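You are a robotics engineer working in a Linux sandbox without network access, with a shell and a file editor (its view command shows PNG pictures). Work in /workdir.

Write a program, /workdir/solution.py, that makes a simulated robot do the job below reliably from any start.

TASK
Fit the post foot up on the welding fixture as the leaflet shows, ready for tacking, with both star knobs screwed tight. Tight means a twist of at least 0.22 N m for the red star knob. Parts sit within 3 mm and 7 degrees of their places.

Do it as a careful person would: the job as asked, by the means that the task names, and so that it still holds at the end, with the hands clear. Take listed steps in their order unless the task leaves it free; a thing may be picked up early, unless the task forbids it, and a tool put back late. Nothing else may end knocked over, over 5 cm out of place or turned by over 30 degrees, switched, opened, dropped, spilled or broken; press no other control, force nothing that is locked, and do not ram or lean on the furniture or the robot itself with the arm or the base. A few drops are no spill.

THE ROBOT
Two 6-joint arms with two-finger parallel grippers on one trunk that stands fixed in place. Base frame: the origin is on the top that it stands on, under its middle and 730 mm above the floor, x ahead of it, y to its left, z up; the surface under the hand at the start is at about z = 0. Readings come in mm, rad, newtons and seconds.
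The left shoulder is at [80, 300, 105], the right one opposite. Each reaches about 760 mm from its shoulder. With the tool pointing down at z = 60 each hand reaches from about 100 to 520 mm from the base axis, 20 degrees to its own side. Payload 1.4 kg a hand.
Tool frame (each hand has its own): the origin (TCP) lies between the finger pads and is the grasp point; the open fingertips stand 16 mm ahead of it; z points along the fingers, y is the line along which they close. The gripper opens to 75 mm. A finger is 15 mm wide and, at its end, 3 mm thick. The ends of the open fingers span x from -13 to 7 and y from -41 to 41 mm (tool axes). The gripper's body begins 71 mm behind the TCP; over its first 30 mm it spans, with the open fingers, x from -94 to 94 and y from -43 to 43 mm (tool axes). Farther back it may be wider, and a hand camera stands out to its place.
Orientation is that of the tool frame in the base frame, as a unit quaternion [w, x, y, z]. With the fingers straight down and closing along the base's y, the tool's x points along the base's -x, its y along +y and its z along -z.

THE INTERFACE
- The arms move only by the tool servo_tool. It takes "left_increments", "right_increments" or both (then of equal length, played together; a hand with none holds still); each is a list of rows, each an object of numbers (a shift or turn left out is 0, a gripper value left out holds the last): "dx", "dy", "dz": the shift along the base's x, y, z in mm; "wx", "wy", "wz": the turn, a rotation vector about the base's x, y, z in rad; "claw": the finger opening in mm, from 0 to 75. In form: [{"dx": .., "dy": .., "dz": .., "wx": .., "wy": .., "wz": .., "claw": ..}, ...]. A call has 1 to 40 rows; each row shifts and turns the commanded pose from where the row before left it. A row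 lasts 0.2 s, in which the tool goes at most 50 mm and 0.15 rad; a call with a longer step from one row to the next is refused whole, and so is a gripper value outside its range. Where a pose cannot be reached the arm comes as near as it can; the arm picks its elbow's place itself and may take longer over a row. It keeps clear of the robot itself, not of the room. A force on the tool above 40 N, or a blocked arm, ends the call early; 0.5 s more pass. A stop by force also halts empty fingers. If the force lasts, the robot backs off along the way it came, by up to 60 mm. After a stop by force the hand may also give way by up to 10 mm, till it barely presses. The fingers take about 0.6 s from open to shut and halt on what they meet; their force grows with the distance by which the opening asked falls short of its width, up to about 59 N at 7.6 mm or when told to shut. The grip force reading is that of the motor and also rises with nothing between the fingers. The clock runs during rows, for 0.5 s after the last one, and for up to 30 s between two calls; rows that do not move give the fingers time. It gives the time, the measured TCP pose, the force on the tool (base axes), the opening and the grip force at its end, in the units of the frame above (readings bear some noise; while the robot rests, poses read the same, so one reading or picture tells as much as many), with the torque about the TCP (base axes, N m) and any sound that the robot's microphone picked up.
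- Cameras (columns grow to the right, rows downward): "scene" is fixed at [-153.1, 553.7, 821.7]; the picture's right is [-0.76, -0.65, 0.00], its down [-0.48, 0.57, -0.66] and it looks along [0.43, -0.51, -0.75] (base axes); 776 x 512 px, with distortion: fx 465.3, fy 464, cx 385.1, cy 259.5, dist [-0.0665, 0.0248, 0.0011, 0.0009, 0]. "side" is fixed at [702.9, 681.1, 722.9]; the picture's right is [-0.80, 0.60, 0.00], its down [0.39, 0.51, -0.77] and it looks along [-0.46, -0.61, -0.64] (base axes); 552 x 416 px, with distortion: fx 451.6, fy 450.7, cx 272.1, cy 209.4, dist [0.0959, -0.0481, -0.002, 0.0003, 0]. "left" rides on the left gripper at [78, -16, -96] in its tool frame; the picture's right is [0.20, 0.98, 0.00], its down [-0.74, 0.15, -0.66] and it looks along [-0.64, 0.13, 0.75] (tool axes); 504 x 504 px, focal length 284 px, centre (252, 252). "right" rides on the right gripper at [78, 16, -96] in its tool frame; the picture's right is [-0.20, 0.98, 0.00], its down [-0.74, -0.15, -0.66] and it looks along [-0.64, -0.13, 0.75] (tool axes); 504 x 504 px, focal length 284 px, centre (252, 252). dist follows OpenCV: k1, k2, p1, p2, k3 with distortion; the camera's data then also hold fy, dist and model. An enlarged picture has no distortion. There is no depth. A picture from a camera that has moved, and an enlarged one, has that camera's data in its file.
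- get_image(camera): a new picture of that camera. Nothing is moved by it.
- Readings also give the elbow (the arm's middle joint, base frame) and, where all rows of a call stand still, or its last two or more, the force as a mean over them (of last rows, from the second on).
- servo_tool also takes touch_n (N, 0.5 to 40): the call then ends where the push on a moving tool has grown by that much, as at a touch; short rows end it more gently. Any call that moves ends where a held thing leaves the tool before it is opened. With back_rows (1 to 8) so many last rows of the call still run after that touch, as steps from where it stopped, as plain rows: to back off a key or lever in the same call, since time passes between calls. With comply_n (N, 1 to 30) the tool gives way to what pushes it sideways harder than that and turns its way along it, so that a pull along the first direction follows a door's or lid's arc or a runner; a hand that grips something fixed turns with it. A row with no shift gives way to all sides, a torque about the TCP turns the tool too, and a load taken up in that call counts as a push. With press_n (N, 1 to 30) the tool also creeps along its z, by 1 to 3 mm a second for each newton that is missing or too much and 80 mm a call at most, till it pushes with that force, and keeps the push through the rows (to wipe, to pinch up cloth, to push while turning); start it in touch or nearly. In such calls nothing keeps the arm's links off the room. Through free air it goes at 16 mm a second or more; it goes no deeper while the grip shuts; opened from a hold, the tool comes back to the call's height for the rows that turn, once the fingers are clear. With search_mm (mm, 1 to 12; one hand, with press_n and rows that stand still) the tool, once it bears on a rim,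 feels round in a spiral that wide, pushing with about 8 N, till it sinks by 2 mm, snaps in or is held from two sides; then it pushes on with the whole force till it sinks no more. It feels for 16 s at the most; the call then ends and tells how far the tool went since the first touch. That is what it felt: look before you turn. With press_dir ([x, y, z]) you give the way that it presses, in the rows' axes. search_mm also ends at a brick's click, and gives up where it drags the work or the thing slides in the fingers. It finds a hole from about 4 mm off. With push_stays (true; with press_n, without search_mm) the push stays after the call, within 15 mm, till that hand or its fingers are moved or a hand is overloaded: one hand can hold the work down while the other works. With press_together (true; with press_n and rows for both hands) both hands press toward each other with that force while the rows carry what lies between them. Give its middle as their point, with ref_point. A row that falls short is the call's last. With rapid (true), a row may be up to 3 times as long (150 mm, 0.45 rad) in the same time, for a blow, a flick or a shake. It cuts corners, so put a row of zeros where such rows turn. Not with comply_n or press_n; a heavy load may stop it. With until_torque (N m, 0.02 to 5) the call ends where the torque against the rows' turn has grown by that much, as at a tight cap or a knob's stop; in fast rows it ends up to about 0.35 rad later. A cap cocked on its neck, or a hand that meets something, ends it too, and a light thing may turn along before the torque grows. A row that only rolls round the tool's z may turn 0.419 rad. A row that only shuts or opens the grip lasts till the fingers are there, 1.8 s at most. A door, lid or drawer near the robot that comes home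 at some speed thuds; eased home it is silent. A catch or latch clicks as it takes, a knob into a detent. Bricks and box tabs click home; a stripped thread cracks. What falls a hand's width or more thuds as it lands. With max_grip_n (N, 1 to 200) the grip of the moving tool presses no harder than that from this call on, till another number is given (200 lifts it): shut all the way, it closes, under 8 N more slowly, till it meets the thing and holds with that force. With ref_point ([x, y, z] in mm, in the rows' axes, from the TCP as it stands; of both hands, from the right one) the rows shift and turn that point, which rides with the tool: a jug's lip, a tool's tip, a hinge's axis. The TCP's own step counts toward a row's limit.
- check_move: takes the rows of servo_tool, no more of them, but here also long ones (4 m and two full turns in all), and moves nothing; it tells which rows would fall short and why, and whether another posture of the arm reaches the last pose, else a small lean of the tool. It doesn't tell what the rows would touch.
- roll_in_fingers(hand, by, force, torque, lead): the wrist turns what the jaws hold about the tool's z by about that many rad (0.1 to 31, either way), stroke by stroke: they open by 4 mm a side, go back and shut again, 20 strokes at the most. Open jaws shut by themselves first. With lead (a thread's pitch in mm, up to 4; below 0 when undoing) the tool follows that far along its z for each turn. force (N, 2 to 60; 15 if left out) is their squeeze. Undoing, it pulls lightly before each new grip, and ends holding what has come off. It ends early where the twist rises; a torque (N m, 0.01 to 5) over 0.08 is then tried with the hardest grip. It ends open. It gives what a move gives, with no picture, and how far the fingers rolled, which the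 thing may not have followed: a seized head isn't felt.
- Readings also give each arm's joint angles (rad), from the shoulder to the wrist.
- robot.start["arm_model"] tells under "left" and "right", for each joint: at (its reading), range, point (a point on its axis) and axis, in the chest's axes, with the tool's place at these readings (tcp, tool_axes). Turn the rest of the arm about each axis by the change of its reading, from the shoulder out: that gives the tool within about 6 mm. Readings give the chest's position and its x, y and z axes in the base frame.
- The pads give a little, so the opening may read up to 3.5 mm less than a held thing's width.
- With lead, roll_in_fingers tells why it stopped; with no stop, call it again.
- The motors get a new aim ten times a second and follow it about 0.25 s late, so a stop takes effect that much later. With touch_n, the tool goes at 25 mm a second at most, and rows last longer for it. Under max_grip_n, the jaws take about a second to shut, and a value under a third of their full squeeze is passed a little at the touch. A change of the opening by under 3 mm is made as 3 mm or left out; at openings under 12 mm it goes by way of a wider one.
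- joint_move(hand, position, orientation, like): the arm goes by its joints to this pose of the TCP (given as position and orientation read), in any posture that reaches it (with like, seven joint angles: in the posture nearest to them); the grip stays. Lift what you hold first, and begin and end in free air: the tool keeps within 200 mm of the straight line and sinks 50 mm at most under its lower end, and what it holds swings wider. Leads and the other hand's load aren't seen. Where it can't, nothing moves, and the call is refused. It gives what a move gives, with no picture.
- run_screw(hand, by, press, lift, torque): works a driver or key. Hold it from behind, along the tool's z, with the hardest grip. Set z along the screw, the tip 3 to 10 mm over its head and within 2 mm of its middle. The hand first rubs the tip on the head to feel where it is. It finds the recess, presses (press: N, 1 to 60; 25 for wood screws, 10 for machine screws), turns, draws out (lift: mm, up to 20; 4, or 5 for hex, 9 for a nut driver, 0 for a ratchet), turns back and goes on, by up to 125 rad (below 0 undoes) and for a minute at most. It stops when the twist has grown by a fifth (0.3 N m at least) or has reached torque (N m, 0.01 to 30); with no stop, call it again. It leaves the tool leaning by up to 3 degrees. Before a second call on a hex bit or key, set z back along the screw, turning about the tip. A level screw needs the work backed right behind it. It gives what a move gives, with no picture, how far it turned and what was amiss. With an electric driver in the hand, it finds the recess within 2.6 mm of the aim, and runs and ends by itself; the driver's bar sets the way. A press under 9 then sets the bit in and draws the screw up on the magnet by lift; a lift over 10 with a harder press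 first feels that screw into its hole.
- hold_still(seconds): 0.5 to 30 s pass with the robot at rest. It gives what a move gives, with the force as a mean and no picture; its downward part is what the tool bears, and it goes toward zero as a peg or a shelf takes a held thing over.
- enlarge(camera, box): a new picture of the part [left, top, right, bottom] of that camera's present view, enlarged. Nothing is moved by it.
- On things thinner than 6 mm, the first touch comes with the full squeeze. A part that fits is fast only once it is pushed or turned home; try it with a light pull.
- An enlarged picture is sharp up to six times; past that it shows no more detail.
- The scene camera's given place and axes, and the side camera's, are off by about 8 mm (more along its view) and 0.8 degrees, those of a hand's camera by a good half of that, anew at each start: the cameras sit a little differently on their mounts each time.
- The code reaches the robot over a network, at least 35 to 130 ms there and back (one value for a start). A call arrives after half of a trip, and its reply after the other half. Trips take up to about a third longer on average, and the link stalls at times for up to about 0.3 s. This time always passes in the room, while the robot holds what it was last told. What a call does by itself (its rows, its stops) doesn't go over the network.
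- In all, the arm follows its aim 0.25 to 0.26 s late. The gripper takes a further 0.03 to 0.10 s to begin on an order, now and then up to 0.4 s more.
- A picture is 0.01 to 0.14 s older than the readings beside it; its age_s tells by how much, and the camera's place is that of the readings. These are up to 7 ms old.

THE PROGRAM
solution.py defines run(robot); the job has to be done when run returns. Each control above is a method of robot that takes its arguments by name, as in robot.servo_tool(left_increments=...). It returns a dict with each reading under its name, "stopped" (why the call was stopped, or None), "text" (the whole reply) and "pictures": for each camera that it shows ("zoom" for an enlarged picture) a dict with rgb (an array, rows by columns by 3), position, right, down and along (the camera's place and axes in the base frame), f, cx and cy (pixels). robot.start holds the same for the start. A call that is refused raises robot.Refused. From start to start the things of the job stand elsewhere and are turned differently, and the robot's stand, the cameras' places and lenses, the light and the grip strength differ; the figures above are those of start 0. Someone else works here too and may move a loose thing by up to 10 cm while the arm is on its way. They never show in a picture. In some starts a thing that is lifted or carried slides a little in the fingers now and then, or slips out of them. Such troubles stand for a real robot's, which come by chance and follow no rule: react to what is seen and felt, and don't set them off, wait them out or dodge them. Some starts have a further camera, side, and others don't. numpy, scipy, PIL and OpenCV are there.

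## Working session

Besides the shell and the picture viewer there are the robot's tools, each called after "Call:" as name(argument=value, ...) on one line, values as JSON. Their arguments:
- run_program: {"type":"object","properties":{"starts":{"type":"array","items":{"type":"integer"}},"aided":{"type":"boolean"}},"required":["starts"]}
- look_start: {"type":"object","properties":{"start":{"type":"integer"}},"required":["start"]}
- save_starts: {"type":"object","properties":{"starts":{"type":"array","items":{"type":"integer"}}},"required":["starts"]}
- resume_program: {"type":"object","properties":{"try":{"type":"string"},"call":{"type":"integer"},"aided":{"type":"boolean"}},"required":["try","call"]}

Start 0 reads:
clock: 0.0
left_position: [397.5, 294.9, 118.0]
left_orientation: [-0.006, -0.003, 1.0, -0.006]
left_contact_force: [0.3, -0.1, 0.4]
left_moment: [0.01, -0.01, 0.04]
left_gripper_width: 74.9
left_finger_force: 0.0
left_joint angles: [0.007, 0.442, 0.0, 1.316, 1.398, 1.559, 0.014]
left_elbow: [193.2, 299.0, 344.1]
right_position: [219.0, -508.6, 124.6]
right_orientation: [-0.006, 0.007, 1.0, 0.0]
right_contact_force: [-0.2, -0.3, 1.0]
right_moment: [-0.03, -0.04, 0.01]
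right_gripper_width: 74.9
right_finger_force: 0.1
right_joint angles: [-0.796, 0.082, 0.0, 1.745, 1.325, 1.58, -0.782]
right_elbow: [89.0, -330.0, 367.9]
chest position: [0.1, -0.1, 105.0]
chest axes: [[1.0, 0.0, 0.0], [0.0, 1.0, 0.0], [0.0, 0.0, 1.0]]
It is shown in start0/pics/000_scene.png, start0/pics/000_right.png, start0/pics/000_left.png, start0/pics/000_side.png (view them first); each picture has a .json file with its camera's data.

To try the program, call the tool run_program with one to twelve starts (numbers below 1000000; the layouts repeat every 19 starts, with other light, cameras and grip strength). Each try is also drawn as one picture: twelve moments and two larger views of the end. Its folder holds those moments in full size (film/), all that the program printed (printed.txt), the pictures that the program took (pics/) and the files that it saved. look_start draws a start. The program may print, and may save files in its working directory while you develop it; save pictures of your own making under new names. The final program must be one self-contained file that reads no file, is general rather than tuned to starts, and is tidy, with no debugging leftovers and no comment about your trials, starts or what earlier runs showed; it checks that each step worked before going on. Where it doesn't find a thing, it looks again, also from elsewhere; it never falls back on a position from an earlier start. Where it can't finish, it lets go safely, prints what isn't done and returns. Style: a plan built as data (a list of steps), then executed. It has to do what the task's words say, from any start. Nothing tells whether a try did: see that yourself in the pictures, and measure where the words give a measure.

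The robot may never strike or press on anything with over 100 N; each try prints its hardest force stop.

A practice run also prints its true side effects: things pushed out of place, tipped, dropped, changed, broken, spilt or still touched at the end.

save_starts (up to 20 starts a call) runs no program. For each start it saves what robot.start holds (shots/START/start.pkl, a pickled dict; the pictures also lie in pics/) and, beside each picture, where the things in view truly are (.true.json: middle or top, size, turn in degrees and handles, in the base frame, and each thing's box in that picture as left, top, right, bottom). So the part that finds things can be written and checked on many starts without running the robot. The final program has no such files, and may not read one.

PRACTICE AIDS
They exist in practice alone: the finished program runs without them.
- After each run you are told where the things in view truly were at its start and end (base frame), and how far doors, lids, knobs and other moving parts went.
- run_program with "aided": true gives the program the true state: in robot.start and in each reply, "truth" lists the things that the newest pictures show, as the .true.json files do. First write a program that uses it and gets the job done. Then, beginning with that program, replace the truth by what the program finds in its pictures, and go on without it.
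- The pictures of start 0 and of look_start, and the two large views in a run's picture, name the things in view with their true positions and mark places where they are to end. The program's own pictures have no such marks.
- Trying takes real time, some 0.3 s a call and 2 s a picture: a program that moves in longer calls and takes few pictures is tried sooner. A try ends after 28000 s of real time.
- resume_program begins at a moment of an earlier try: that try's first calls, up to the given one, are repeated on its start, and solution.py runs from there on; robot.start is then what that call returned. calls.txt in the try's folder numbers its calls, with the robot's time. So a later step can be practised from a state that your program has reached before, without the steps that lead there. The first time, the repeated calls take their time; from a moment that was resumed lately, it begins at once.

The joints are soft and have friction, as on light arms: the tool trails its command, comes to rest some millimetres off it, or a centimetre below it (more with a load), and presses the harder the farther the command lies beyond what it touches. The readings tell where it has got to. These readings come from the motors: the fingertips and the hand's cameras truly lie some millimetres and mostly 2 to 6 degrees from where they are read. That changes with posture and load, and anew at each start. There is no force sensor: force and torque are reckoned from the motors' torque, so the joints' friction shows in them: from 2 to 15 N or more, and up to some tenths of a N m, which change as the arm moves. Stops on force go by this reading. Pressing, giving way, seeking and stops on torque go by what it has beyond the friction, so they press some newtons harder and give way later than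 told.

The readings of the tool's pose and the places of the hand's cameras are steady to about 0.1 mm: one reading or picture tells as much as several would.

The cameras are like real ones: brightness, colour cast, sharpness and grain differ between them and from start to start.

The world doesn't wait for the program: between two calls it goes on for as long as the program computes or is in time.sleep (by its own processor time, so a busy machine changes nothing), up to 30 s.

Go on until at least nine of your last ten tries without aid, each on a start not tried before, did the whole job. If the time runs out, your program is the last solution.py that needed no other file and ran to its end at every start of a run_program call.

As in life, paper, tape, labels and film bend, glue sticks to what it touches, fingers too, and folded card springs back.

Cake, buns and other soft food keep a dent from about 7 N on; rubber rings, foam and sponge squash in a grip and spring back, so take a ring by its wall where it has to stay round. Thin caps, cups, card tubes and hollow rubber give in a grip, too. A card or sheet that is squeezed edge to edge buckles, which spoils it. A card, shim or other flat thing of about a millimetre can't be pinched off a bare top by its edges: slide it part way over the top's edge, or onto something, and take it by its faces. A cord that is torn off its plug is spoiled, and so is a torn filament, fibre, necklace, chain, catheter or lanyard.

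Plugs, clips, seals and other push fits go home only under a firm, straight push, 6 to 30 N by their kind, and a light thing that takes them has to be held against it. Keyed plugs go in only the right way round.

```bash
cd /workdir; ls -laR . | head -50; nproc; free -g; python3 -c "import cv2, scipy, numpy; print(cv2.__version__, scipy.__version__, numpy.__version__)"
```

```text
.:
total 16
drwxr-xr-x  4 agent agent 4096 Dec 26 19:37 .
drwxr-xr-x 22 root  root  4096 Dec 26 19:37 ..
drwxr-xr-x  2 agent agent 4096 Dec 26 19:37 pics
drwxr-xr-x  3 agent agent 4096 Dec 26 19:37 start0

./pics:
total 8
drwxr-xr-x 2 agent agent 4096 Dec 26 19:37 .
drwxr-xr-x 4 agent agent 4096 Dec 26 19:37 ..

./start0:
total 12
drwxr-xr-x 3 agent agent 4096 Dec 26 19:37 .
drwxr-xr-x 4 agent agent 4096 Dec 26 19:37 ..
drwxr-xr-x 2 agent agent 4096 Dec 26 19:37 pics

./start0/pics:
total 1568
drwxr-xr-x 2 agent agent   4096 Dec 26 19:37 .
drwxr-xr-x 3 agent agent   4096 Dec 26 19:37 ..
-rw-r--r-- 1 agent agent    194 Jan  1  1970 000_left.json
-rw-r--r-- 1 agent agent 332788 Jan  1  1970 000_left.png
-rw-r--r-- 1 agent agent    198 Jan  1  1970 000_right.json
-rw-r--r-- 1 agent agent 321567 Jan  1  1970 000_right.png
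-rw-r--r-- 1 agent agent    274 Jan  1  1970 000_scene.json
-rw-r--r-- 1 agent agent 574884 Jan  1  1970 000_scene.png
-rw-r--r-- 1 agent agent    273 Jan  1  1970 000_side.json
-rw-r--r-- 1 agent agent 340633 Jan  1  1970 000_side.png
2
               total        used        free      shared  buff/cache   available
Mem:               3           0           3           0           0           3
Swap:              0           0           0
4.12.0 1.16.1 2.3.5
```

View /workdir/start0/pics/000_scene.png

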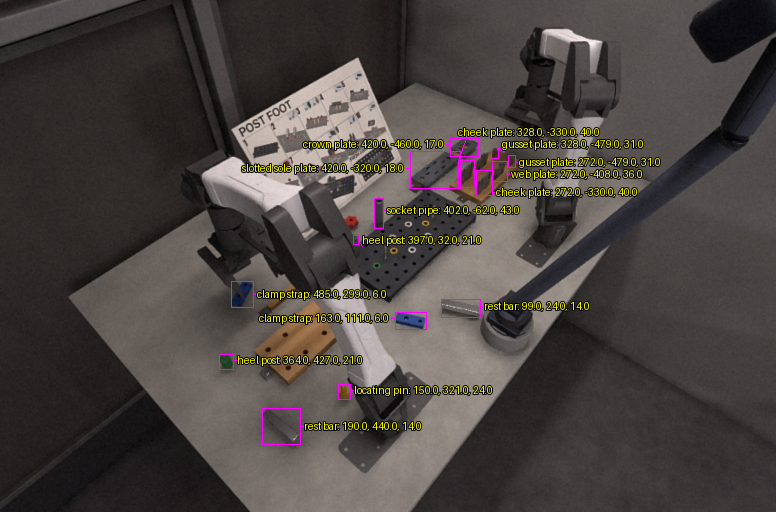

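View /workdir/start0/pics/000_right.png

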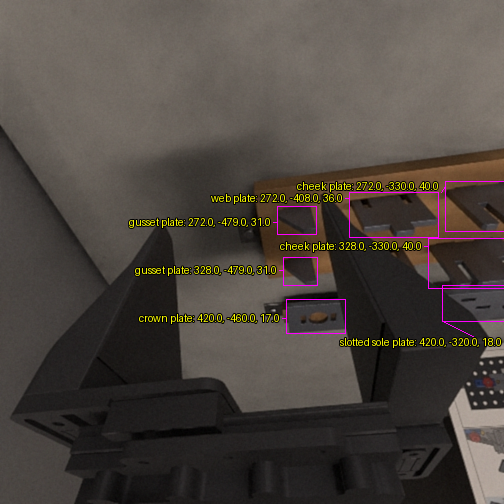

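View /workdir/start0/pics/000_left.png

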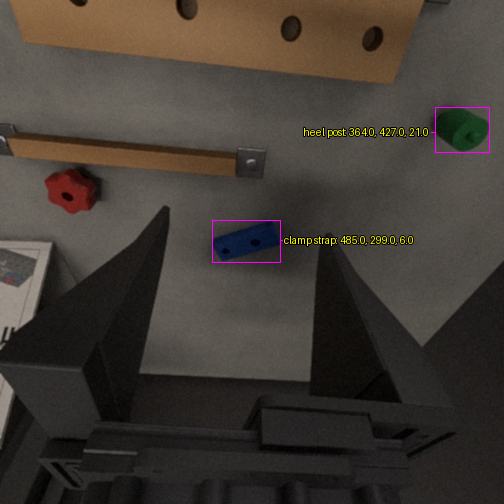

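View /workdir/start0/pics/000_side.png

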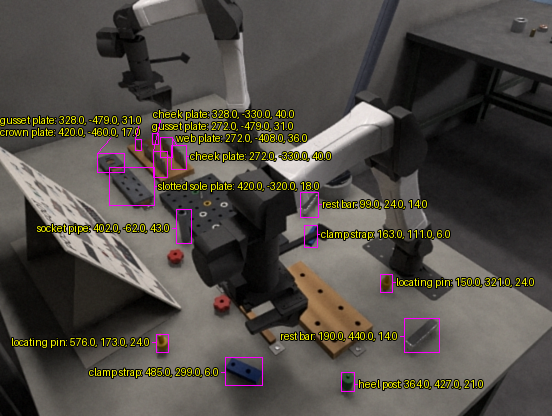

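Call:
save_starts(starts=[0,1,2,3,4,5,6,7,8,9,10,11,12,13,14,15,16,17,18])

```text
shots/0: start.pkl, pics/000_scene.true.json, pics/000_right.true.json, pics/000_left.true.json, pics/000_side.true.json
shots/1: start.pkl, pics/000_scene.true.json, pics/000_right.true.json, pics/000_left.true.json, pics/000_side.true.json
shots/2: start.pkl, pics/000_scene.true.json, pics/000_right.true.json, pics/000_left.true.json, pics/000_side.true.json
shots/3: start.pkl, pics/000_scene.true.json, pics/000_right.true.json, pics/000_left.true.json, pics/000_side.true.json
shots/4: start.pkl, pics/000_scene.true.json, pics/000_right.true.json, pics/000_left.true.json, pics/000_side.true.json
shots/5: start.pkl, pics/000_scene.true.json, pics/000_right.true.json, pics/000_left.true.json, pics/000_side.true.json
shots/6: start.pkl, pics/000_scene.true.json, pics/000_right.true.json, pics/000_left.true.json, pics/000_side.true.json
shots/7: start.pkl, pics/000_scene.true.json, pics/000_right.true.json, pics/000_left.true.json, pics/000_side.true.json
shots/8: start.pkl, pics/000_scene.true.json, pics/000_right.true.json, pics/000_left.true.json, pics/000_side.true.json
shots/9: start.pkl, pics/000_scene.true.json, pics/000_right.true.json, pics/000_left.true.json, pics/000_side.true.json
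shots/10: start.pkl, pics/000_scene.true.json, pics/000_right.true.json, pics/000_left.true.json, pics/000_side.true.json
shots/11: start.pkl, pics/000_scene.true.json, pics/000_right.true.json, pics/000_left.true.json, pics/000_side.true.json
shots/12: start.pkl, pics/000_scene.true.json, pics/000_right.true.json, pics/000_left.true.json, pics/000_side.true.json
shots/13: start.pkl, pics/000_scene.true.json, pics/000_right.true.json, pics/000_left.true.json, pics/000_side.true.json
shots/14: start.pkl, pics/000_scene.true.json, pics/000_right.true.json, pics/000_left.true.json, pics/000_side.true.json
shots/15: start.pkl, pics/000_scene.true.json, pics/000_right.true.json, pics/000_left.true.json, pics/000_side.true.json
shots/16: start.pkl, pics/000_scene.true.json, pics/000_right.true.json, pics/000_left.true.json, pics/000_side.true.json
shots/17: start.pkl, pics/000_scene.true.json, pics/000_right.true.json, pics/000_left.true.json, pics/000_side.true.json
shots/18: start.pkl, pics/000_scene.true.json, pics/000_right.true.json, pics/000_left.true.json, pics/000_side.true.json
```

```bash
cd /workdir; cat start0/pics/*.json; ls shots/0 shots/0/pics; cat shots/0/pics/*scene*.true.json
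```

```text
{"position": [320.0, 279.5, 215.7], "right": [-0.2088, 0.978, -0.0091], "down": [0.7454, 0.1651, 0.6459], "along": [0.6331, 0.128, -0.7634], "f": 283.9, "cx": 252.0, "cy": 252.0, "age_s": 0.078}{"position": [142.6, -492.0, 220.9], "right": [0.2164, 0.9763, -0.0023], "down": [0.7443, -0.1636, 0.6475], "along": [0.6318, -0.1419, -0.7621], "f": 283.9, "cx": 252.0, "cy": 252.0, "age_s": 0.103}{"position": [-153.1, 553.7, 821.7], "right": [-0.7629, -0.6465, 0.0], "down": [-0.4844, 0.5717, -0.6622], "along": [0.4281, -0.5052, -0.7493], "f": 465.3, "cx": 385.1, "cy": 259.5, "fy": 464.0, "dist": [-0.0665, 0.0248, 0.0011, 0.0009, 0], "model": "radial", "age_s": 0.09}{"position": [702.9, 681.1, 722.9], "right": [-0.7983, 0.6023, 0.0], "down": [0.3857, 0.5112, -0.7681], "along": [-0.4626, -0.6132, -0.6403], "f": 451.6, "cx": 272.1, "cy": 209.4, "fy": 450.7, "dist": [0.0959, -0.0481, -0.002, 0.0003, 0], "model": "radial", "age_s": 0.104}shots/0:
pics
start.pkl

shots/0/pics:
000_left.json
000_left.png
000_left.true.json
000_right.json
000_right.png
000_right.true.json
000_scene.json
000_scene.png
000_scene.true.json
000_side.json
000_side.png
000_side.true.json
{"time_s": 0.0, "things": [{"name": "slotted sole plate", "centre": [420.0, -320.0, 18.0], "size": [160.0, 50.0, 8.0], "yaw": -90.0, "tilt": 0, "foot_top_z": [14.0, 22.0], "box": [410, 151, 460, 188]}, {"name": "crown plate", "centre": [420.0, -460.0, 17.0], "size": [70.0, 50.0, 6.0], "yaw": -90.0, "tilt": 0, "foot_top_z": [14.0, 20.0], "box": [450, 138, 478, 156]}, {"name": "socket pipe", "centre": [402.0, -62.0, 43.0], "size": [21.0, 21.0, 85.0], "yaw": -85.0, "tilt": 0, "foot_top_z": [0.0, 85.0], "box": [374, 198, 383, 228]}, {"name": "rest bar", "centre": [190.0, 440.0, 14.0], "size": [16.0, 78.0, 27.0], "yaw":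 -87.0, "tilt": 0, "foot_top_z": [0.0, 27.0], "box": [262, 408, 300, 444]}, {"name": "locating pin", "centre": [576.0, 173.0, 24.0], "size": [20.0, 20.0, 47.0], "yaw": -176.0, "tilt": 0, "foot_top_z": [0.0, 47.0]}, {"name": "heel post", "centre": [397.0, 32.0, 21.0], "size": [20.0, 20.0, 41.0], "yaw": 91.0, "tilt": 0, "foot_top_z": [0.0, 41.0], "box": [353, 235, 358, 244]}, {"name": "clamp strap", "centre": [485.0, 299.0, 6.0], "size": [60.0, 22.0, 12.0], "yaw": -63.0, "tilt": 0, "foot_top_z": [0.0, 12.0], "box": [231, 281, 253, 307]}, {"name": "gusset plate", "centre": [272.0, -479.0, 31.0], "size": [28.0, 5.0, 39.0], "yaw": -90.0, "tilt": 0, "foot_top_z": [11.0, 50.0], "box": [508, 155, 515, 167]}, {"name": "cheek plate", "centre": [272.0, -330.0, 40.0], "size": [60.0, 5.0, 57.0], "yaw": -90.0, "tilt": 0, "foot_top_z": [11.0, 68.0], "box": [476, 170, 492, 195]}, {"name": "web plate", "centre": [272.0, -408.0, 36.0], "size": [50.0, 5.0, 59.0], "yaw": -90.0, "tilt": 0, "foot_top_z": [6.0, 65.0], "box": [492, 161, 507, 181]}, {"name": "rest bar", "centre": [99.0, 24.0, 14.0], "size": [16.0, 78.0, 27.0], "yaw": 115.0, "tilt": 0, "foot_top_z": [0.0, 27.0], "box": [441, 299, 480, 317]}, {"name": "locating pin", "centre": [150.0, 321.0, 24.0], "size": [20.0, 20.0, 47.0], "yaw": 100.0, "tilt": 0, "foot_top_z": [0.0, 47.0], "box": [338, 384, 350, 399]}, {"name": "heel post", "centre": [364.0, 427.0, 21.0], "size": [20.0, 20.0, 41.0], "yaw": 104.0, "tilt": 0, "foot_top_z": [0.0, 41.0], "box": [219, 354, 233, 369]}, {"name": "clamp strap", "centre": [163.0, 111.0, 6.0], "size": [60.0, 22.0, 12.0], "yaw": -154.0, "tilt": 0, "foot_top_z": [0.0, 12.0], "box": [395, 312, 426, 329]}, {"name": "gusset plate", "centre": [328.0, -479.0, 31.0], "size": [28.0, 5.0, 39.0], "yaw": -90.0, "tilt":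 0, "foot_top_z": [11.0, 50.0], "box": [491, 147, 498, 158]}, {"name": "cheek plate", "centre": [328.0, -330.0, 40.0], "size": [60.0, 5.0, 57.0], "yaw": -90.0, "tilt": 0, "foot_top_z": [11.0, 68.0], "box": [458, 160, 474, 187]}]}
```

```bash
cd /workdir; cat > solution.py <<'E'
def run(robot):
    r=robot.enlarge(camera="scene", box=[225,50,410,215])
    print(r["text"])
    r=robot.enlarge(camera="scene", box=[230,90,330,190])
    r=robot.enlarge(camera="scene", box=[300,55,400,155])
    r=robot.enlarge(camera="scene", box=[300,120,405,215])
    r=robot.enlarge(camera="scene", box=[350,180,480,300])
    r=robot.enlarge(camera="scene", box=[405,125,525,215])
    print({k:v for k,v in r["pictures"]["zoom"].items() if k!="rgb"}, r["pictures"]["zoom"]["rgb"].shape)
E
python3 - <<'E'
import pickle
s=pickle.load(open('shots/0/start.pkl','rb'))
for k,v in s.items():
    if k=='pictures': print({c:list(p.keys()) for c,p in v.items()})
    else: print(k,':',v)
E
```

```text
stopped : None
text : clock: 0.0
left_position: [397.5, 294.9, 118.0]
left_orientation: [-0.006, -0.003, 1.0, -0.006]
left_contact_force: [0.3, -0.1, 0.4]
left_moment: [0.01, -0.01, 0.04]
left_gripper_width: 74.9
left_finger_force: 0.0
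left_joint angles: [0.007, 0.442, 0.0, 1.316, 1.398, 1.559, 0.014]
left_elbow: [193.2, 299.0, 344.1]
right_position: [219.0, -508.6, 124.6]
right_orientation: [-0.006, 0.007, 1.0, 0.0]
right_contact_force: [-0.2, -0.3, 1.0]
right_moment: [-0.03, -0.04, 0.01]
right_gripper_width: 74.9
right_finger_force: 0.1
right_joint angles: [-0.796, 0.082, 0.0, 1.745, 1.325, 1.58, -0.782]
right_elbow: [89.0, -330.0, 367.9]
chest position: [0.1, -0.1, 105.0]
chest axes: [[1.0, 0.0, 0.0], [0.0, 1.0, 0.0], [0.0, 0.0, 1.0]]
clock : 0.0
left_position : [397.5, 294.9, 118.0]
left_orientation : [-0.006, -0.003, 1.0, -0.006]
left_contact_force : [0.3, -0.1, 0.4]
left_moment : [0.01, -0.01, 0.04]
left_gripper_width : 74.9
left_finger_force : 0.0
left_joint angles : [0.007, 0.442, 0.0, 1.316, 1.398, 1.559, 0.014]
left_elbow : [193.2, 299.0, 344.1]
right_position : [219.0, -508.6, 124.6]
right_orientation : [-0.006, 0.007, 1.0, 0.0]
right_contact_force : [-0.2, -0.3, 1.0]
right_moment : [-0.03, -0.04, 0.01]
right_gripper_width : 74.9
right_finger_force : 0.1
right_joint angles : [-0.796, 0.082, 0.0, 1.745, 1.325, 1.58, -0.782]
right_elbow : [89.0, -330.0, 367.9]
chest position : [0.1, -0.1, 105.0]
chest axes : [[1.0, 0.0, 0.0], [0.0, 1.0, 0.0], [0.0, 0.0, 1.0]]
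{'scene': ['position', 'right', 'down', 'along', 'f', 'cx', 'cy', 'fy', 'dist', 'model', 'age_s', 'rgb'], 'right': ['position', 'right', 'down', 'along', 'f', 'cx', 'cy', 'age_s', 'rgb'], 'left': ['position', 'right', 'down', 'along', 'f', 'cx', 'cy', 'age_s', 'rgb'], 'side': ['position', 'right', 'down', 'along', 'f', 'cx', 'cy', 'fy', 'dist', 'model', 'age_s', 'rgb']}
arm_model : {'left': {'at': [0.00768, 0.44104, 0.0, 1.31528, 1.39801, 1.5591, 0.01379], 'range': [[-2.58309, 3.01942], [-1.53589, 2.05949], [0.0, 0.0], [0.03491, 3.05433], [-1.53589, 1.53589], [0.03491, 3.10669], [-2.05949, 2.05949]], 'point': [[60.0, 300.0, -40.9], [80.0, 299.8, 0.0], [80.0, 299.8, 0.0], [192.7, 299.0, 238.8], [444.5, 297.1, 252.6], [483.1, 296.8, 178.1], [443.2, 296.7, 143.3]], 'axis': [[0.0, 0.0, -1.0], [0.0076, 1.0, 0.0], [0.0, 0.0, 0.0], [0.0076, 1.0, 0.0], [0.0076, 1.0, 0.0], [0.9999, -0.0076, -0.0127], [0.0128, 0.0116, 0.9999]], 'slides': [False, False, False, False, False, False, False], 'tcp': [397.5, 294.9, 12.9], 'tool_axes': [[-0.9999, -0.0062, 0.0129], [-0.0063, 0.9999, -0.0116], [-0.0128, -0.0116, -0.9999]]}, 'right': {'at': [-0.79535, 0.08203, 0.0, 1.74463, 1.3247, 1.57952, -0.78173], 'range': [[-2.58309, 3.01942], [-1.53589, 2.05949], [0.0, 0.0], [0.03491, 3.05433], [-1.53589, 1.53589], [0.03491, 3.10669], [-2.05949, 2.05949]], 'point': [[60.0, -300.0, -40.9], [74.0, -314.3, 0.0], [74.0, -314.3, 0.0], [89.2, -329.7, 263.1], [265.7, -509.8, 259.2], [292.8, -537.5, 184.8], [264.7, -509.3, 149.9]], 'axis': [[0.0, 0.0, 1.0], [0.7141, 0.7, 0.0], [0.0, 0.0, 0.0], [0.7141, 0.7, 0.0], [0.7141, 0.7, 0.0], [-0.7, 0.7141, 0.0097], [-0.013, 0.0009, -0.9999]], 'slides': [False, False, False, False, False, False, False], 'tcp': [219.0, -508.6, 19.5], 'tool_axes': [[-0.9998, 0.0135, 0.013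], [0.0135, 0.9999, 0.0007], [-0.013, 0.0009, -0.9999]]}}
```

Call:
run_program(starts=[0], aided=true)

```text
start 0: the program ran to its end; ended at 1 s after 6 calls; force stops 0; side effects: none; picture: runs/002_start0/film.png
truly, at the start (base frame, mm): slotted sole plate middle [420.0, -320.0, 18.0], turned -90.0 degrees; crown plate middle [420.0, -460.0, 17.0], turned -90.0 degrees; socket pipe middle [402.0, -62.0, 43.0], turned -85.0 degrees; rest bar middle [190.0, 440.0, 14.0], turned -87.0 degrees; locating pin middle [576.0, 173.0, 24.0], turned -176.0 degrees; heel post middle [397.0, 32.0, 21.0], turned 91.0 degrees; clamp strap middle [485.0, 299.0, 6.0], turned -63.0 degrees; gusset plate middle [272.0, -479.0, 31.0], turned -90.0 degrees; cheek plate middle [272.0, -330.0, 40.0], turned -90.0 degrees; web plate middle [272.0, -408.0, 36.0], turned -90.0 degrees; rest bar middle [99.0, 24.0, 14.0], turned 115.0 degrees; locating pin middle [150.0, 321.0, 24.0], turned 100.0 degrees; heel post middle [364.0, 427.0, 21.0], turned 104.0 degrees; clamp strap middle [163.0, 111.0, 6.0], turned -154.0 degrees; gusset plate middle [328.0, -479.0, 31.0], turned -90.0 degrees; cheek plate middle [328.0, -330.0, 40.0], turned -90.0 degrees
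truly, at the end (base frame, mm): slotted sole plate middle [420.0, -320.0, 18.0], turned -90.0 degrees; crown plate middle [420.0, -460.0, 17.0], turned -90.0 degrees; socket pipe middle [402.0, -62.0, 43.0], turned -85.0 degrees; rest bar middle [190.0, 440.0, 14.0], turned -87.0 degrees; locating pin middle [576.0, 173.0, 24.0], turned -176.0 degrees; heel post middle [397.0, 32.0, 21.0], turned 91.0 degrees; clamp strap middle [485.0, 299.0, 6.0], turned -63.0 degrees; gusset plate middle [272.0, -479.0, 31.0], turned -90.0 degrees; cheek plate middle [272.0, -330.0, 40.0], turned -90.0 degrees; web plate middle [272.0, -408.0, 36.0], turned -90.0 degrees; rest bar middle [99.0, 24.0, 14.0], turned 115.0 degrees; locating pin middle [150.0, 321.0, 24.0], turned 100.0 degrees; heel post middle [364.0, 427.0, 21.0], turned 104.0 degrees; clamp strap middle [163.0, 111.0, 6.0], turned -154.0 degrees; gusset plate middle [328.0, -479.0, 31.0], turned -90.0 degrees; cheek plate middle [328.0, -330.0, 40.0], turned -90.0 degrees
3.02 times; it has an f, cx and cy of its own
{'position': array([-153.1,  553.7,  821.7]), 'right': array([-0.7629, -0.6465,  0.    ]), 'down': array([-0.4844,  0.5717, -0.6622]), 'along': array([ 0.4281, -0.5052, -0.7493]), 'f': 2599.0, 'cx': -62.6, 'cy': 762.5, 'age_s': 0.081} (513, 776, 3)
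```

```bash
cd /workdir; ls -R runs/002_start0; cat runs/002_start0/calls.txt; cat runs/002_start0/printed.txt
```

```text
runs/002_start0:
calls.txt
film
film.png
pics
printed.txt
solution.py

runs/002_start0/film:
00_0s.png
01_0s.png
02_0s.png
03_0s.png
04_0s.png
05_0s.png
06_1s.png
07_1s.png
08_1s.png
09_1s.png
10_1s.png
11_1s.png

runs/002_start0/pics:
000_left.json
000_left.png
000_right.json
000_right.png
000_scene.json
000_scene.png
000_side.json
000_side.png
001_zoom.json
001_zoom.png
002_zoom.json
002_zoom.png
003_zoom.json
003_zoom.png
004_zoom.json
004_zoom.png
005_zoom.json
005_zoom.png
006_zoom.json
006_zoom.png
1 0.1 s enlarge
2 0.2 s enlarge
3 0.3 s enlarge
4 0.4 s enlarge
5 0.5 s enlarge
6 0.6 s enlarge
3.02 times; it has an f, cx and cy of its own
{'position': array([-153.1,  553.7,  821.7]), 'right': array([-0.7629, -0.6465,  0.    ]), 'down': array([-0.4844,  0.5717, -0.6622]), 'along': array([ 0.4281, -0.5052, -0.7493]), 'f': 2599.0, 'cx': -62.6, 'cy': 762.5, 'age_s': 0.081} (513, 776, 3)
```

View /workdir/runs/002_start0/film.png

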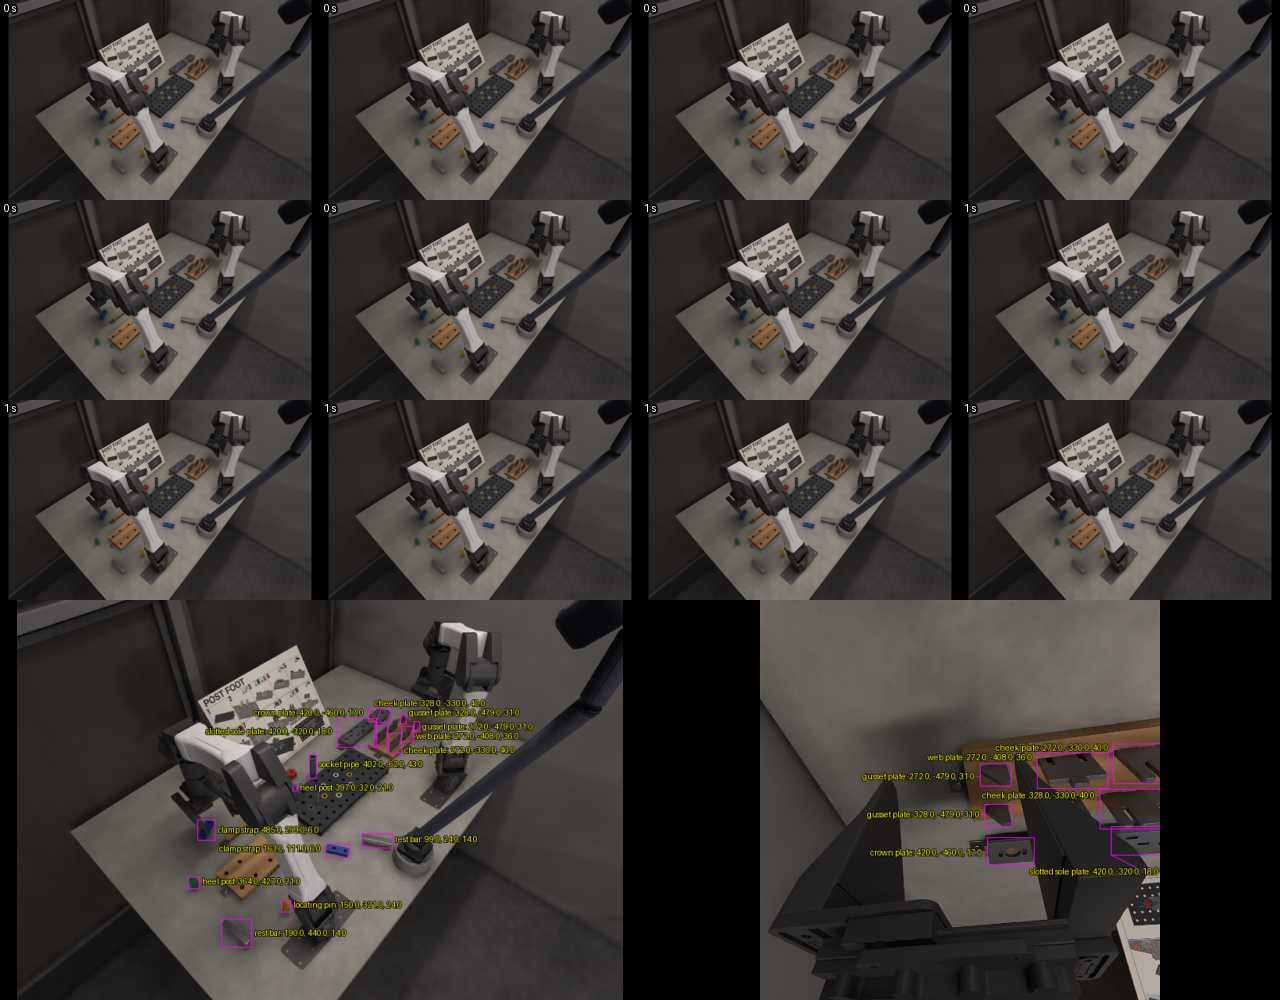

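View /workdir/runs/002_start0/pics/001_zoom.png

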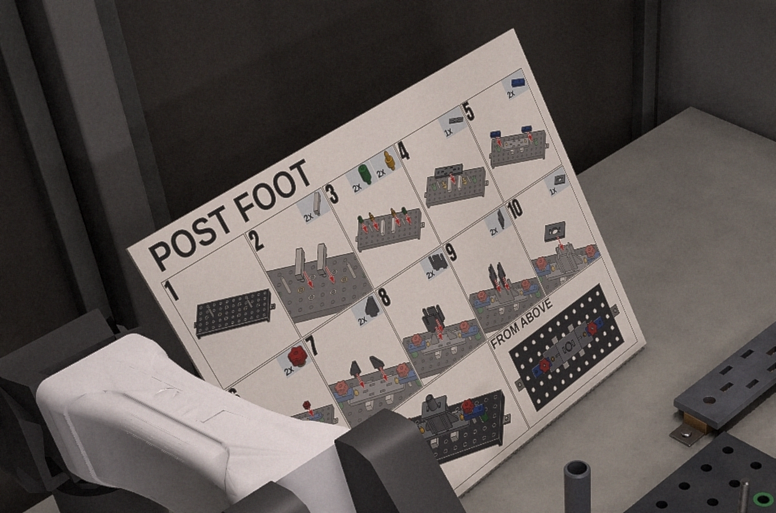

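View /workdir/runs/002_start0/pics/005_zoom.png

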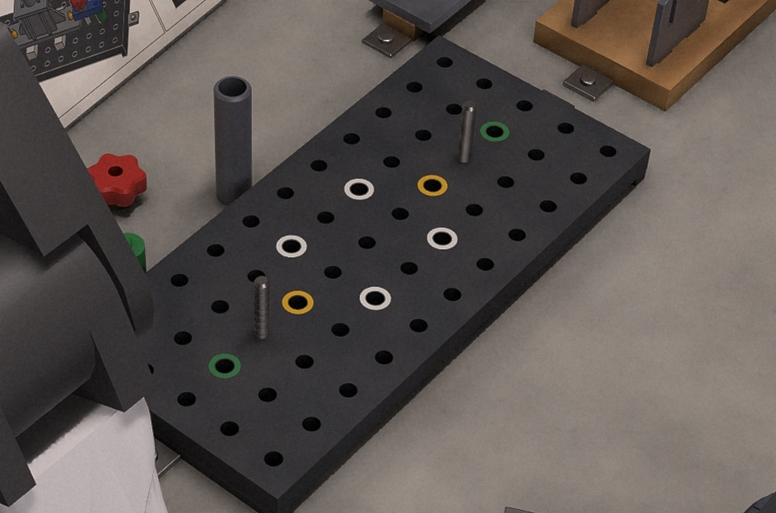

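View /workdir/runs/002_start0/pics/006_zoom.png

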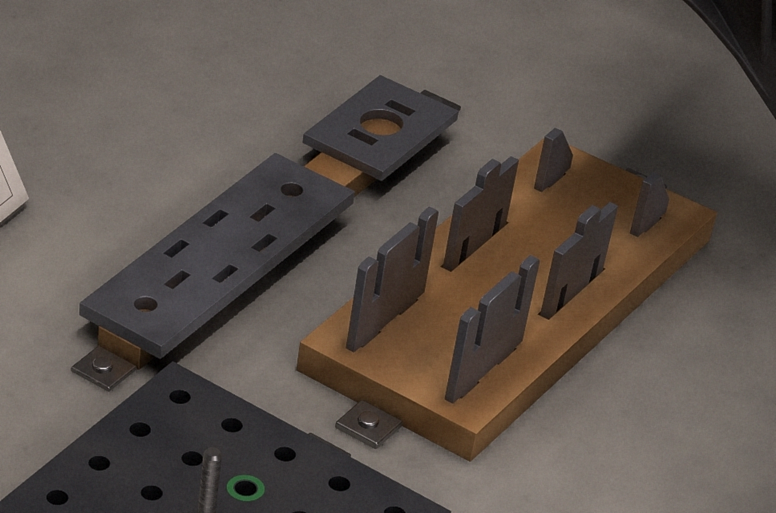

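```bash
cd /workdir; mkdir -p v; python3 - <<'E'
import pickle, numpy as np, cv2, json,glob
ims=[]
for i in range(19):
    s=pickle.load(open(f'shots/{i}/start.pkl','rb'))
    im=s['pictures']['scene']['rgb']
    ims.append(cv2.resize(im,(582,384)))
    print(i,list(s['pictures']),s['pictures']['scene']['position'],im.shape,s['left_position'],s['right_position'], s['chest position'])
for k in range(2):
    sub=ims[k*9:k*9+9]
    M=np.vstack([np.hstack(sub[j*3:j*3+3]) for j in range(3)])
    cv2.imwrite(f'v/all{k}.png',M[:,:,::-1])
for i in range(19):
    th={}
    for f in glob.glob(f'shots/{i}/pics/*.true.json'):
        for t in json.load(open(f))['things']:
            th[(t['name'],tuple(t['centre']))]=t
    print(i)
    print('  '+'; '.join(f"{k[0].split()[-2] if k[0].split()[-1]=='plate' else k[0].split()[-1]} {[int(x) for x in k[1]]} {int(t['yaw'])}{' T%d'%t['tilt'] if t['tilt'] else ''}" for k,t in sorted(th.items())))
E
```

```text
0 ['scene', 'right', 'left', 'side'] [-153.1  553.7  821.7] (512, 776, 3) [397.5, 294.9, 118.0] [219.0, -508.6, 124.6] [0.1, -0.1, 105.0]
1 ['scene', 'right', 'left', 'side'] [-218.8  449.7  807.7] (512, 776, 3) [397.1, 295.0, 114.5] [162.4, -536.8, 121.5] [-0.0, -0.0, 104.8]
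2 ['scene', 'right', 'left', 'side'] [ 121.3  773.  1199.5] (512, 776, 3) [397.6, 293.9, 114.4] [398.5, -295.4, 121.8] [0.0, -0.0, 104.9]
3 ['scene', 'right', 'left', 'side'] [ 213.1 1518.3 1279.8] (512, 776, 3) [186.2, 629.1, 109.6] [397.6, -294.4, 122.6] [0.2, 0.0, 105.0]
4 ['scene', 'right', 'left', 'side'] [-124.5  882.3 1199.6] (512, 776, 3) [230.3, 500.7, 114.5] [397.9, -295.1, 122.3] [0.0, 0.0, 105.0]
5 ['scene', 'right', 'left', 'side'] [ 207.2  750.2 1205.7] (512, 776, 3) [397.8, 294.0, 107.8] [397.7, -294.3, 121.3] [0.0, -0.1, 104.7]
6 ['scene', 'right', 'left', 'side'] [-157.3  972.5 1375.9] (512, 776, 3) [397.8, 295.4, 114.5] [186.2, -629.9, 117.3] [0.0, 0.1, 105.0]
7 ['scene', 'right', 'left', 'side'] [ 704.6  945.9 1131.1] (512, 776, 3) [397.0, 293.9, 114.9] [398.3, -295.2, 122.0] [0.0, 0.1, 105.0]
8 ['scene', 'right', 'left', 'side'] [   8.7  884.7 1088.9] (512, 776, 3) [397.5, 295.1, 114.7] [214.5, -511.2, 122.2] [-0.1, -0.1, 104.9]
9 ['scene', 'right', 'left', 'side'] [-29.3 432.4 911.1] (512, 776, 3) [397.2, 294.0, 119.5] [399.0, -294.3, 121.7] [0.1, -0.1, 105.0]
10 ['scene', 'right', 'left', 'side'] [-289.  1349.3 1303. ] (512, 776, 3) [397.2, 294.2, 114.4] [397.7, -295.1, 122.2] [0.0, -0.0, 104.9]
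11 ['scene', 'right', 'left', 'side'] [-67.9 609.3 770.9] (512, 776, 3) [398.1, 294.2, 112.7] [398.3, -294.7, 121.7] [0.0, 0.0, 104.9]
12 ['scene', 'right', 'left', 'side'] [ 670.6 -443.8  915.2] (512, 776, 3) [397.7, 294.2, 114.5] [397.4, -295.4, 122.3] [0.0, -0.0, 105.0]
13 ['scene', 'right', 'left', 'side'] [-103.5  639.2  931.8] (512, 776, 3) [395.1, 294.1, 118.4] [398.1, -295.6, 121.7] [-0.1, -0.1, 105.1]
14 ['scene', 'right', 'left', 'side'] [-111.9 -180.4  986.3] (512, 776, 3) [216.9, 617.4, 109.6] [397.3, -295.6, 121.8] [0.1, -0.0, 105.0]
15 ['scene', 'right', 'left', 'side'] [-192.5  739.8  802.4] (512, 776, 3) [397.5, 294.3, 114.1] [398.7, -295.1, 122.0] [-0.1, -0.1, 105.0]
16 ['scene', 'right', 'left', 'side'] [-402.4 1207.6 1438.4] (512, 776, 3) [397.8, 293.9, 115.1] [397.2, -295.0, 121.8] [-0.1, -0.1, 105.1]
17 ['scene', 'right', 'left', 'side'] [ 666.8 1004.6 1174.8] (512, 776, 3) [397.4, 294.1, 114.6] [397.9, -295.5, 121.9] [0.0, 0.0, 105.1]
18 ['scene', 'right', 'left', 'side'] [ 643.9 -383.5  896.4] (512, 776, 3) [397.6, 294.2, 114.9] [398.8, -295.3, 121.7] [0.1, 0.0, 104.8]
0
  cheek [272, -330, 40] -90; cheek [328, -330, 40] -90; strap [163, 111, 6] -154; strap [485, 299, 6] -63; crown [420, -460, 17] -90; gusset [272, -479, 31] -90; gusset [328, -479, 31] -90; post [364, 427, 21] 104; post [397, 32, 21] 91; pin [150, 321, 24] 100; pin [576, 173, 24] -176; bar [99, 24, 14] 115; bar [190, 440, 14] -87; sole [420, -320, 18] -90; pipe [402, -62, 43] -85; web [272, -408, 36] -90
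1
  cheek [272, -330, 40] -90; cheek [328, -330, 40] -90; strap [427, 91, 8] 62 T9; strap [446, -45, 6] 114; crown [420, -460, 17] -90; gusset [272, -479, 31] -90; gusset [328, -479, 31] -90; post [478, 97, 21] 153; post [531, 271, 21] 177; pin [181, -4, 24] -81; pin [333, 117, 24] 31; bar [140, 105, 14] 32; bar [147, 328, 14] 152; sole [420, -320, 18] -90; pipe [449, -160, 43] -118; web [272, -408, 36] -90
2
  cheek [272, -430, 40] -90; cheek [328, -430, 40] -90; strap [136, 124, 6] -4; strap [185, -3, 6] -30; crown [424, -555, 17] -89; gusset [272, -579, 31] -90; gusset [328, -579, 31] -90; post [104, 40, 21] 171; post [427, 279, 21] 147; pin [190, 242, 24] 152; pin [398, 336, 24] -141; bar [140, -111, 14] 154; bar [487, 96, 14] 41; sole [420, -420, 18] -90; pipe [507, -164, 43] -97; web [272, -508, 36] -90
3
  cheek [222, -80, 40] -90; cheek [278, -80, 40] -90; strap [125, 408, 6] -22; strap [332, 541, 8] -113 T9; crown [371, -208, 17] -86; gusset [222, -229, 31] -90; gusset [278, -229, 31] -90; post [412, 513, 21] -7; post [470, 588, 21] -78; pin [83, 500, 24] 79; pin [423, 564, 24] -130; bar [160, 554, 17] 81 T6; bar [428, 346, 14] -17; sole [370, -70, 18] -90; pipe [348, 94, 43] -59; web [222, -158, 36] -90
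4
  cheek [272, -180, 40] -90; cheek [328, -180, 40] -90; strap [167, 271, 6] -92; strap [330, 298, 8] 19 T4; crown [413, -310, 17] -88; gusset [272, -329, 31] -90; gusset [328, -329, 31] -90; post [165, 341, 21] -16; post [226, 415, 21] -55; pin [311, 600, 24] -142; pin [499, 460, 24] -163; bar [551, 391, 14] 4; bar [571, 318, 14] -88; sole [420, -170, 18] -90; pipe [466, 102, 43] -110; web [272, -258, 36] -90
5
  cheek [272, -430, 40] -90; cheek [328, -430, 40] -90; strap [421, 196, 10] -8 T8; strap [487, 6, 6] -78; crown [420, -560, 17] -90; gusset [272, -579, 31] -90; gusset [328, -579, 31] -90; post [276, 325, 21] -127; post [443, -76, 21] 58; pin [88, -106, 24] 78; pin [96, 95, 24] -121; bar [110, 26, 14] -116; bar [381, 300, 14] 54; sole [420, -420, 18] -90; pipe [473, -139, 43] -96; web [272, -508, 36] -90
6
  cheek [272, -430, 40] -90; cheek [328, -430, 40] -90; strap [135, 68, 6] -31; strap [546, 154, 6] -130; crown [427, -559, 17] -91; gusset [272, -579, 31] -90; gusset [328, -579, 31] -90; post [423, -43, 21] 163; post [445, 240, 21] -71; pin [115, -43, 24] 0; pin [233, 220, 24] -168; bar [393, 39, 14] 105 T1; bar [477, 14, 14] -151; sole [420, -420, 18] -90; pipe [486, -174, 43] -51; web [272, -508, 36] -90
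7
  cheek [272, -230, 40] -90; cheek [328, -230, 40] -90; strap [473, 128, 6] 112; strap [473, 448, 6] 141; crown [411, -356, 17] -90; gusset [272, -379, 31] -90; gusset [328, -379, 31] -90; post [144, -10, 21] -118; post [213, 164, 21] -45; pin [298, 253, 31] -36; pin [398, 492, 24] 17; bar [211, 334, 17] 68 T6; bar [371, 559, 14] 46; sole [420, -220, 18] -90; pipe [472, 53, 43] -115; web [272, -308, 36] -90
8
  cheek [272, -330, 40] -90; cheek [328, -330, 40] -90; strap [470, 323, 6] -33; strap [490, 46, 6] 98; crown [424, -459, 17] -93; gusset [272, -479, 31] -90; gusset [328, -479, 31] -90; post [104, 112, 21] 152; post [394, 408, 21] 21; pin [194, 235, 24] 173; pin [387, 190, 24] -131; bar [445, 142, 8] 178 T90; bar [556, 270, 14] 169; sole [420, -320, 18] -90; pipe [450, -173, 43] -60; web [272, -408, 36] -90
9
  cheek [272, -430, 40] -90; cheek [328, -430, 40] -90; strap [454, 201, 6] -63; strap [488, 76, 6] -13; crown [416, -566, 17] -93; gusset [272, -579, 31] -90; gusset [328, -579, 31] -90; post [111, -178, 21] -157; post [433, -160, 21] 141; pin [112, 107, 24] -87; pin [460, 336, 24] 98; bar [187, 50, 14] -102; bar [389, 154, 15] 175 T178; sole [420, -420, 18] -90; pipe [476, -223, 43] -104; web [272, -508, 36] -90
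10
  cheek [272, -80, 40] -90; strap [135, 175, 6] -95; strap [544, 513, 6] 149; crown [420, -210, 17] -90; gusset [272, -229, 31] -90; gusset [328, -229, 31] -90; post [452, 240, 21] 59; post [491, 635, 21] 140; pin [496, 452, 24] -117; pin [507, 249, 24] -73; bar [158, 572, 14] 163; bar [270, 379, 12] 151 T88; sole [420, -70, 18] -90; pipe [396, 51, 43] -56; web [272, -158, 36] -90; web [328, -158, 36] -90
11
  cheek [272, -430, 40] -90; cheek [328, -430, 40] -90; strap [145, -31, 6] 65; strap [153, 322, 6] -76; crown [420, -560, 17] -90; gusset [272, -579, 31] -90; gusset [328, -579, 31] -90; post [186, 32, 21] -82; post [442, -35, 21] 136; pin [404, 281, 10] 81 T90; pin [500, -91, 24] 180; bar [124, 139, 14] -145; bar [511, 205, 14] 121; sole [420, -420, 18] -90; pipe [513, -156, 43] -84; web [272, -508, 36] -90
12
  cheek [272, -230, 40] -90; cheek [328, -230, 40] -90; strap [387, 252, 15] 43 T18; strap [479, 187, 6] 180; crown [421, -353, 17] -97; gusset [272, -379, 31] -90; gusset [328, -379, 31] -90; post [211, 33, 21] -49; post [424, 131, 21] 154; pin [473, 51, 24] -43; pin [518, 252, 24] 30; bar [298, 522, 16] -166 T4; bar [501, 471, 14] -149; sole [420, -220, 18] -90; pipe [433, -7, 43] -58; web [272, -308, 36] -90
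13
  cheek [272, -230, 40] -90; cheek [328, -230, 40] -90; strap [139, 77, 6] -124; strap [583, 203, 6] 122; crown [419, -366, 17] -91; gusset [272, -379, 31] -90; gusset [328, -379, 31] -90; post [133, 160, 21] -127; post [360, 225, 10] 68 T90; pin [191, 314, 24] 28; pin [566, 361, 24] 22; bar [380, 537, 14] 63; bar [493, 369, 14] 124; sole [420, -220, 18] -90; pipe [400, 3, 43] -76; web [272, -308, 36] -90
14
  cheek [272, -80, 40] -90; cheek [328, -80, 40] -90; strap [172, 671, 6] 154; strap [470, 360, 6] 94; crown [420, -210, 17] -90; gusset [272, -229, 31] -90; gusset [328, -229, 31] -90; post [257, 373, 21] 175; post [530, 490, 21] -142; pin [367, 438, 24] 159; pin [433, 612, 24] -65; bar [178, 386, 14] 155; bar [388, 688, 14] -138; sole [420, -70, 18] -90; pipe [421, 153, 43] -93; web [272, -158, 36] -90
15
  cheek [272, -230, 40] -90; cheek [328, -230, 40] -90; strap [468, 278, 6] 112; strap [510, 454, 6] 11; crown [420, -360, 17] -90; gusset [272, -379, 31] -90; gusset [328, -379, 31] -90; post [215, 126, 21] -56; post [456, 233, 10] 113 T90; pin [167, 5, 24] 127; pin [227, 244, 10] -63 T90; bar [263, 215, 16] -91 T4; bar [363, 529, 14] -174; sole [420, -220, 18] -90; pipe [430, -24, 43] -68; web [272, -308, 36] -90
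16
  cheek [172, -80, 40] -90; cheek [228, -80, 40] -90; strap [320, 303, 6] -98; strap [498, 428, 6] 171; crown [323, -212, 17] -85; gusset [172, -229, 31] -90; gusset [228, -229, 31] -90; post [369, 186, 21] 180; post [414, 248, 21] 29; pin [322, 604, 24] 86; pin [401, 447, 24] -17; bar [51, 458, 14] -137; bar [130, 650, 14] 9; sole [320, -70, 18] -90; pipe [321, 130, 43] -71; web [172, -158, 36] -90
17
  cheek [272, -80, 40] -90; cheek [328, -80, 40] -90; strap [139, 421, 6] -111; strap [356, 686, 6] 23; crown [423, -212, 17] -86; gusset [272, -229, 31] -90; gusset [328, -229, 31] -90; post [239, 406, 21] -79; post [420, 220, 21] 122; pin [461, 540, 24] -21; pin [501, 477, 24] -75; bar [372, 396, 8] -7 T90; bar [487, 335, 14] 54; sole [420, -70, 18] -90; pipe [472, 201, 43] -127; web [272, -158, 36] -90
18
  cheek [272, -180, 40] -90; cheek [328, -180, 40] -90; strap [155, 346, 6] -158; strap [446, 80, 6] -44; crown [420, -310, 17] -90; gusset [272, -329, 31] -90; gusset [328, -329, 31] -90; post [461, 247, 21] 42; post [489, 141, 21] -24; pin [168, 433, 24] -2; pin [394, 203, 24] -38; bar [148, 101, 14] -126; bar [165, 239, 14] -139; sole [420, -170, 18] -90; pipe [469, -32, 43] -89; web [272, -258, 36] -90
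```

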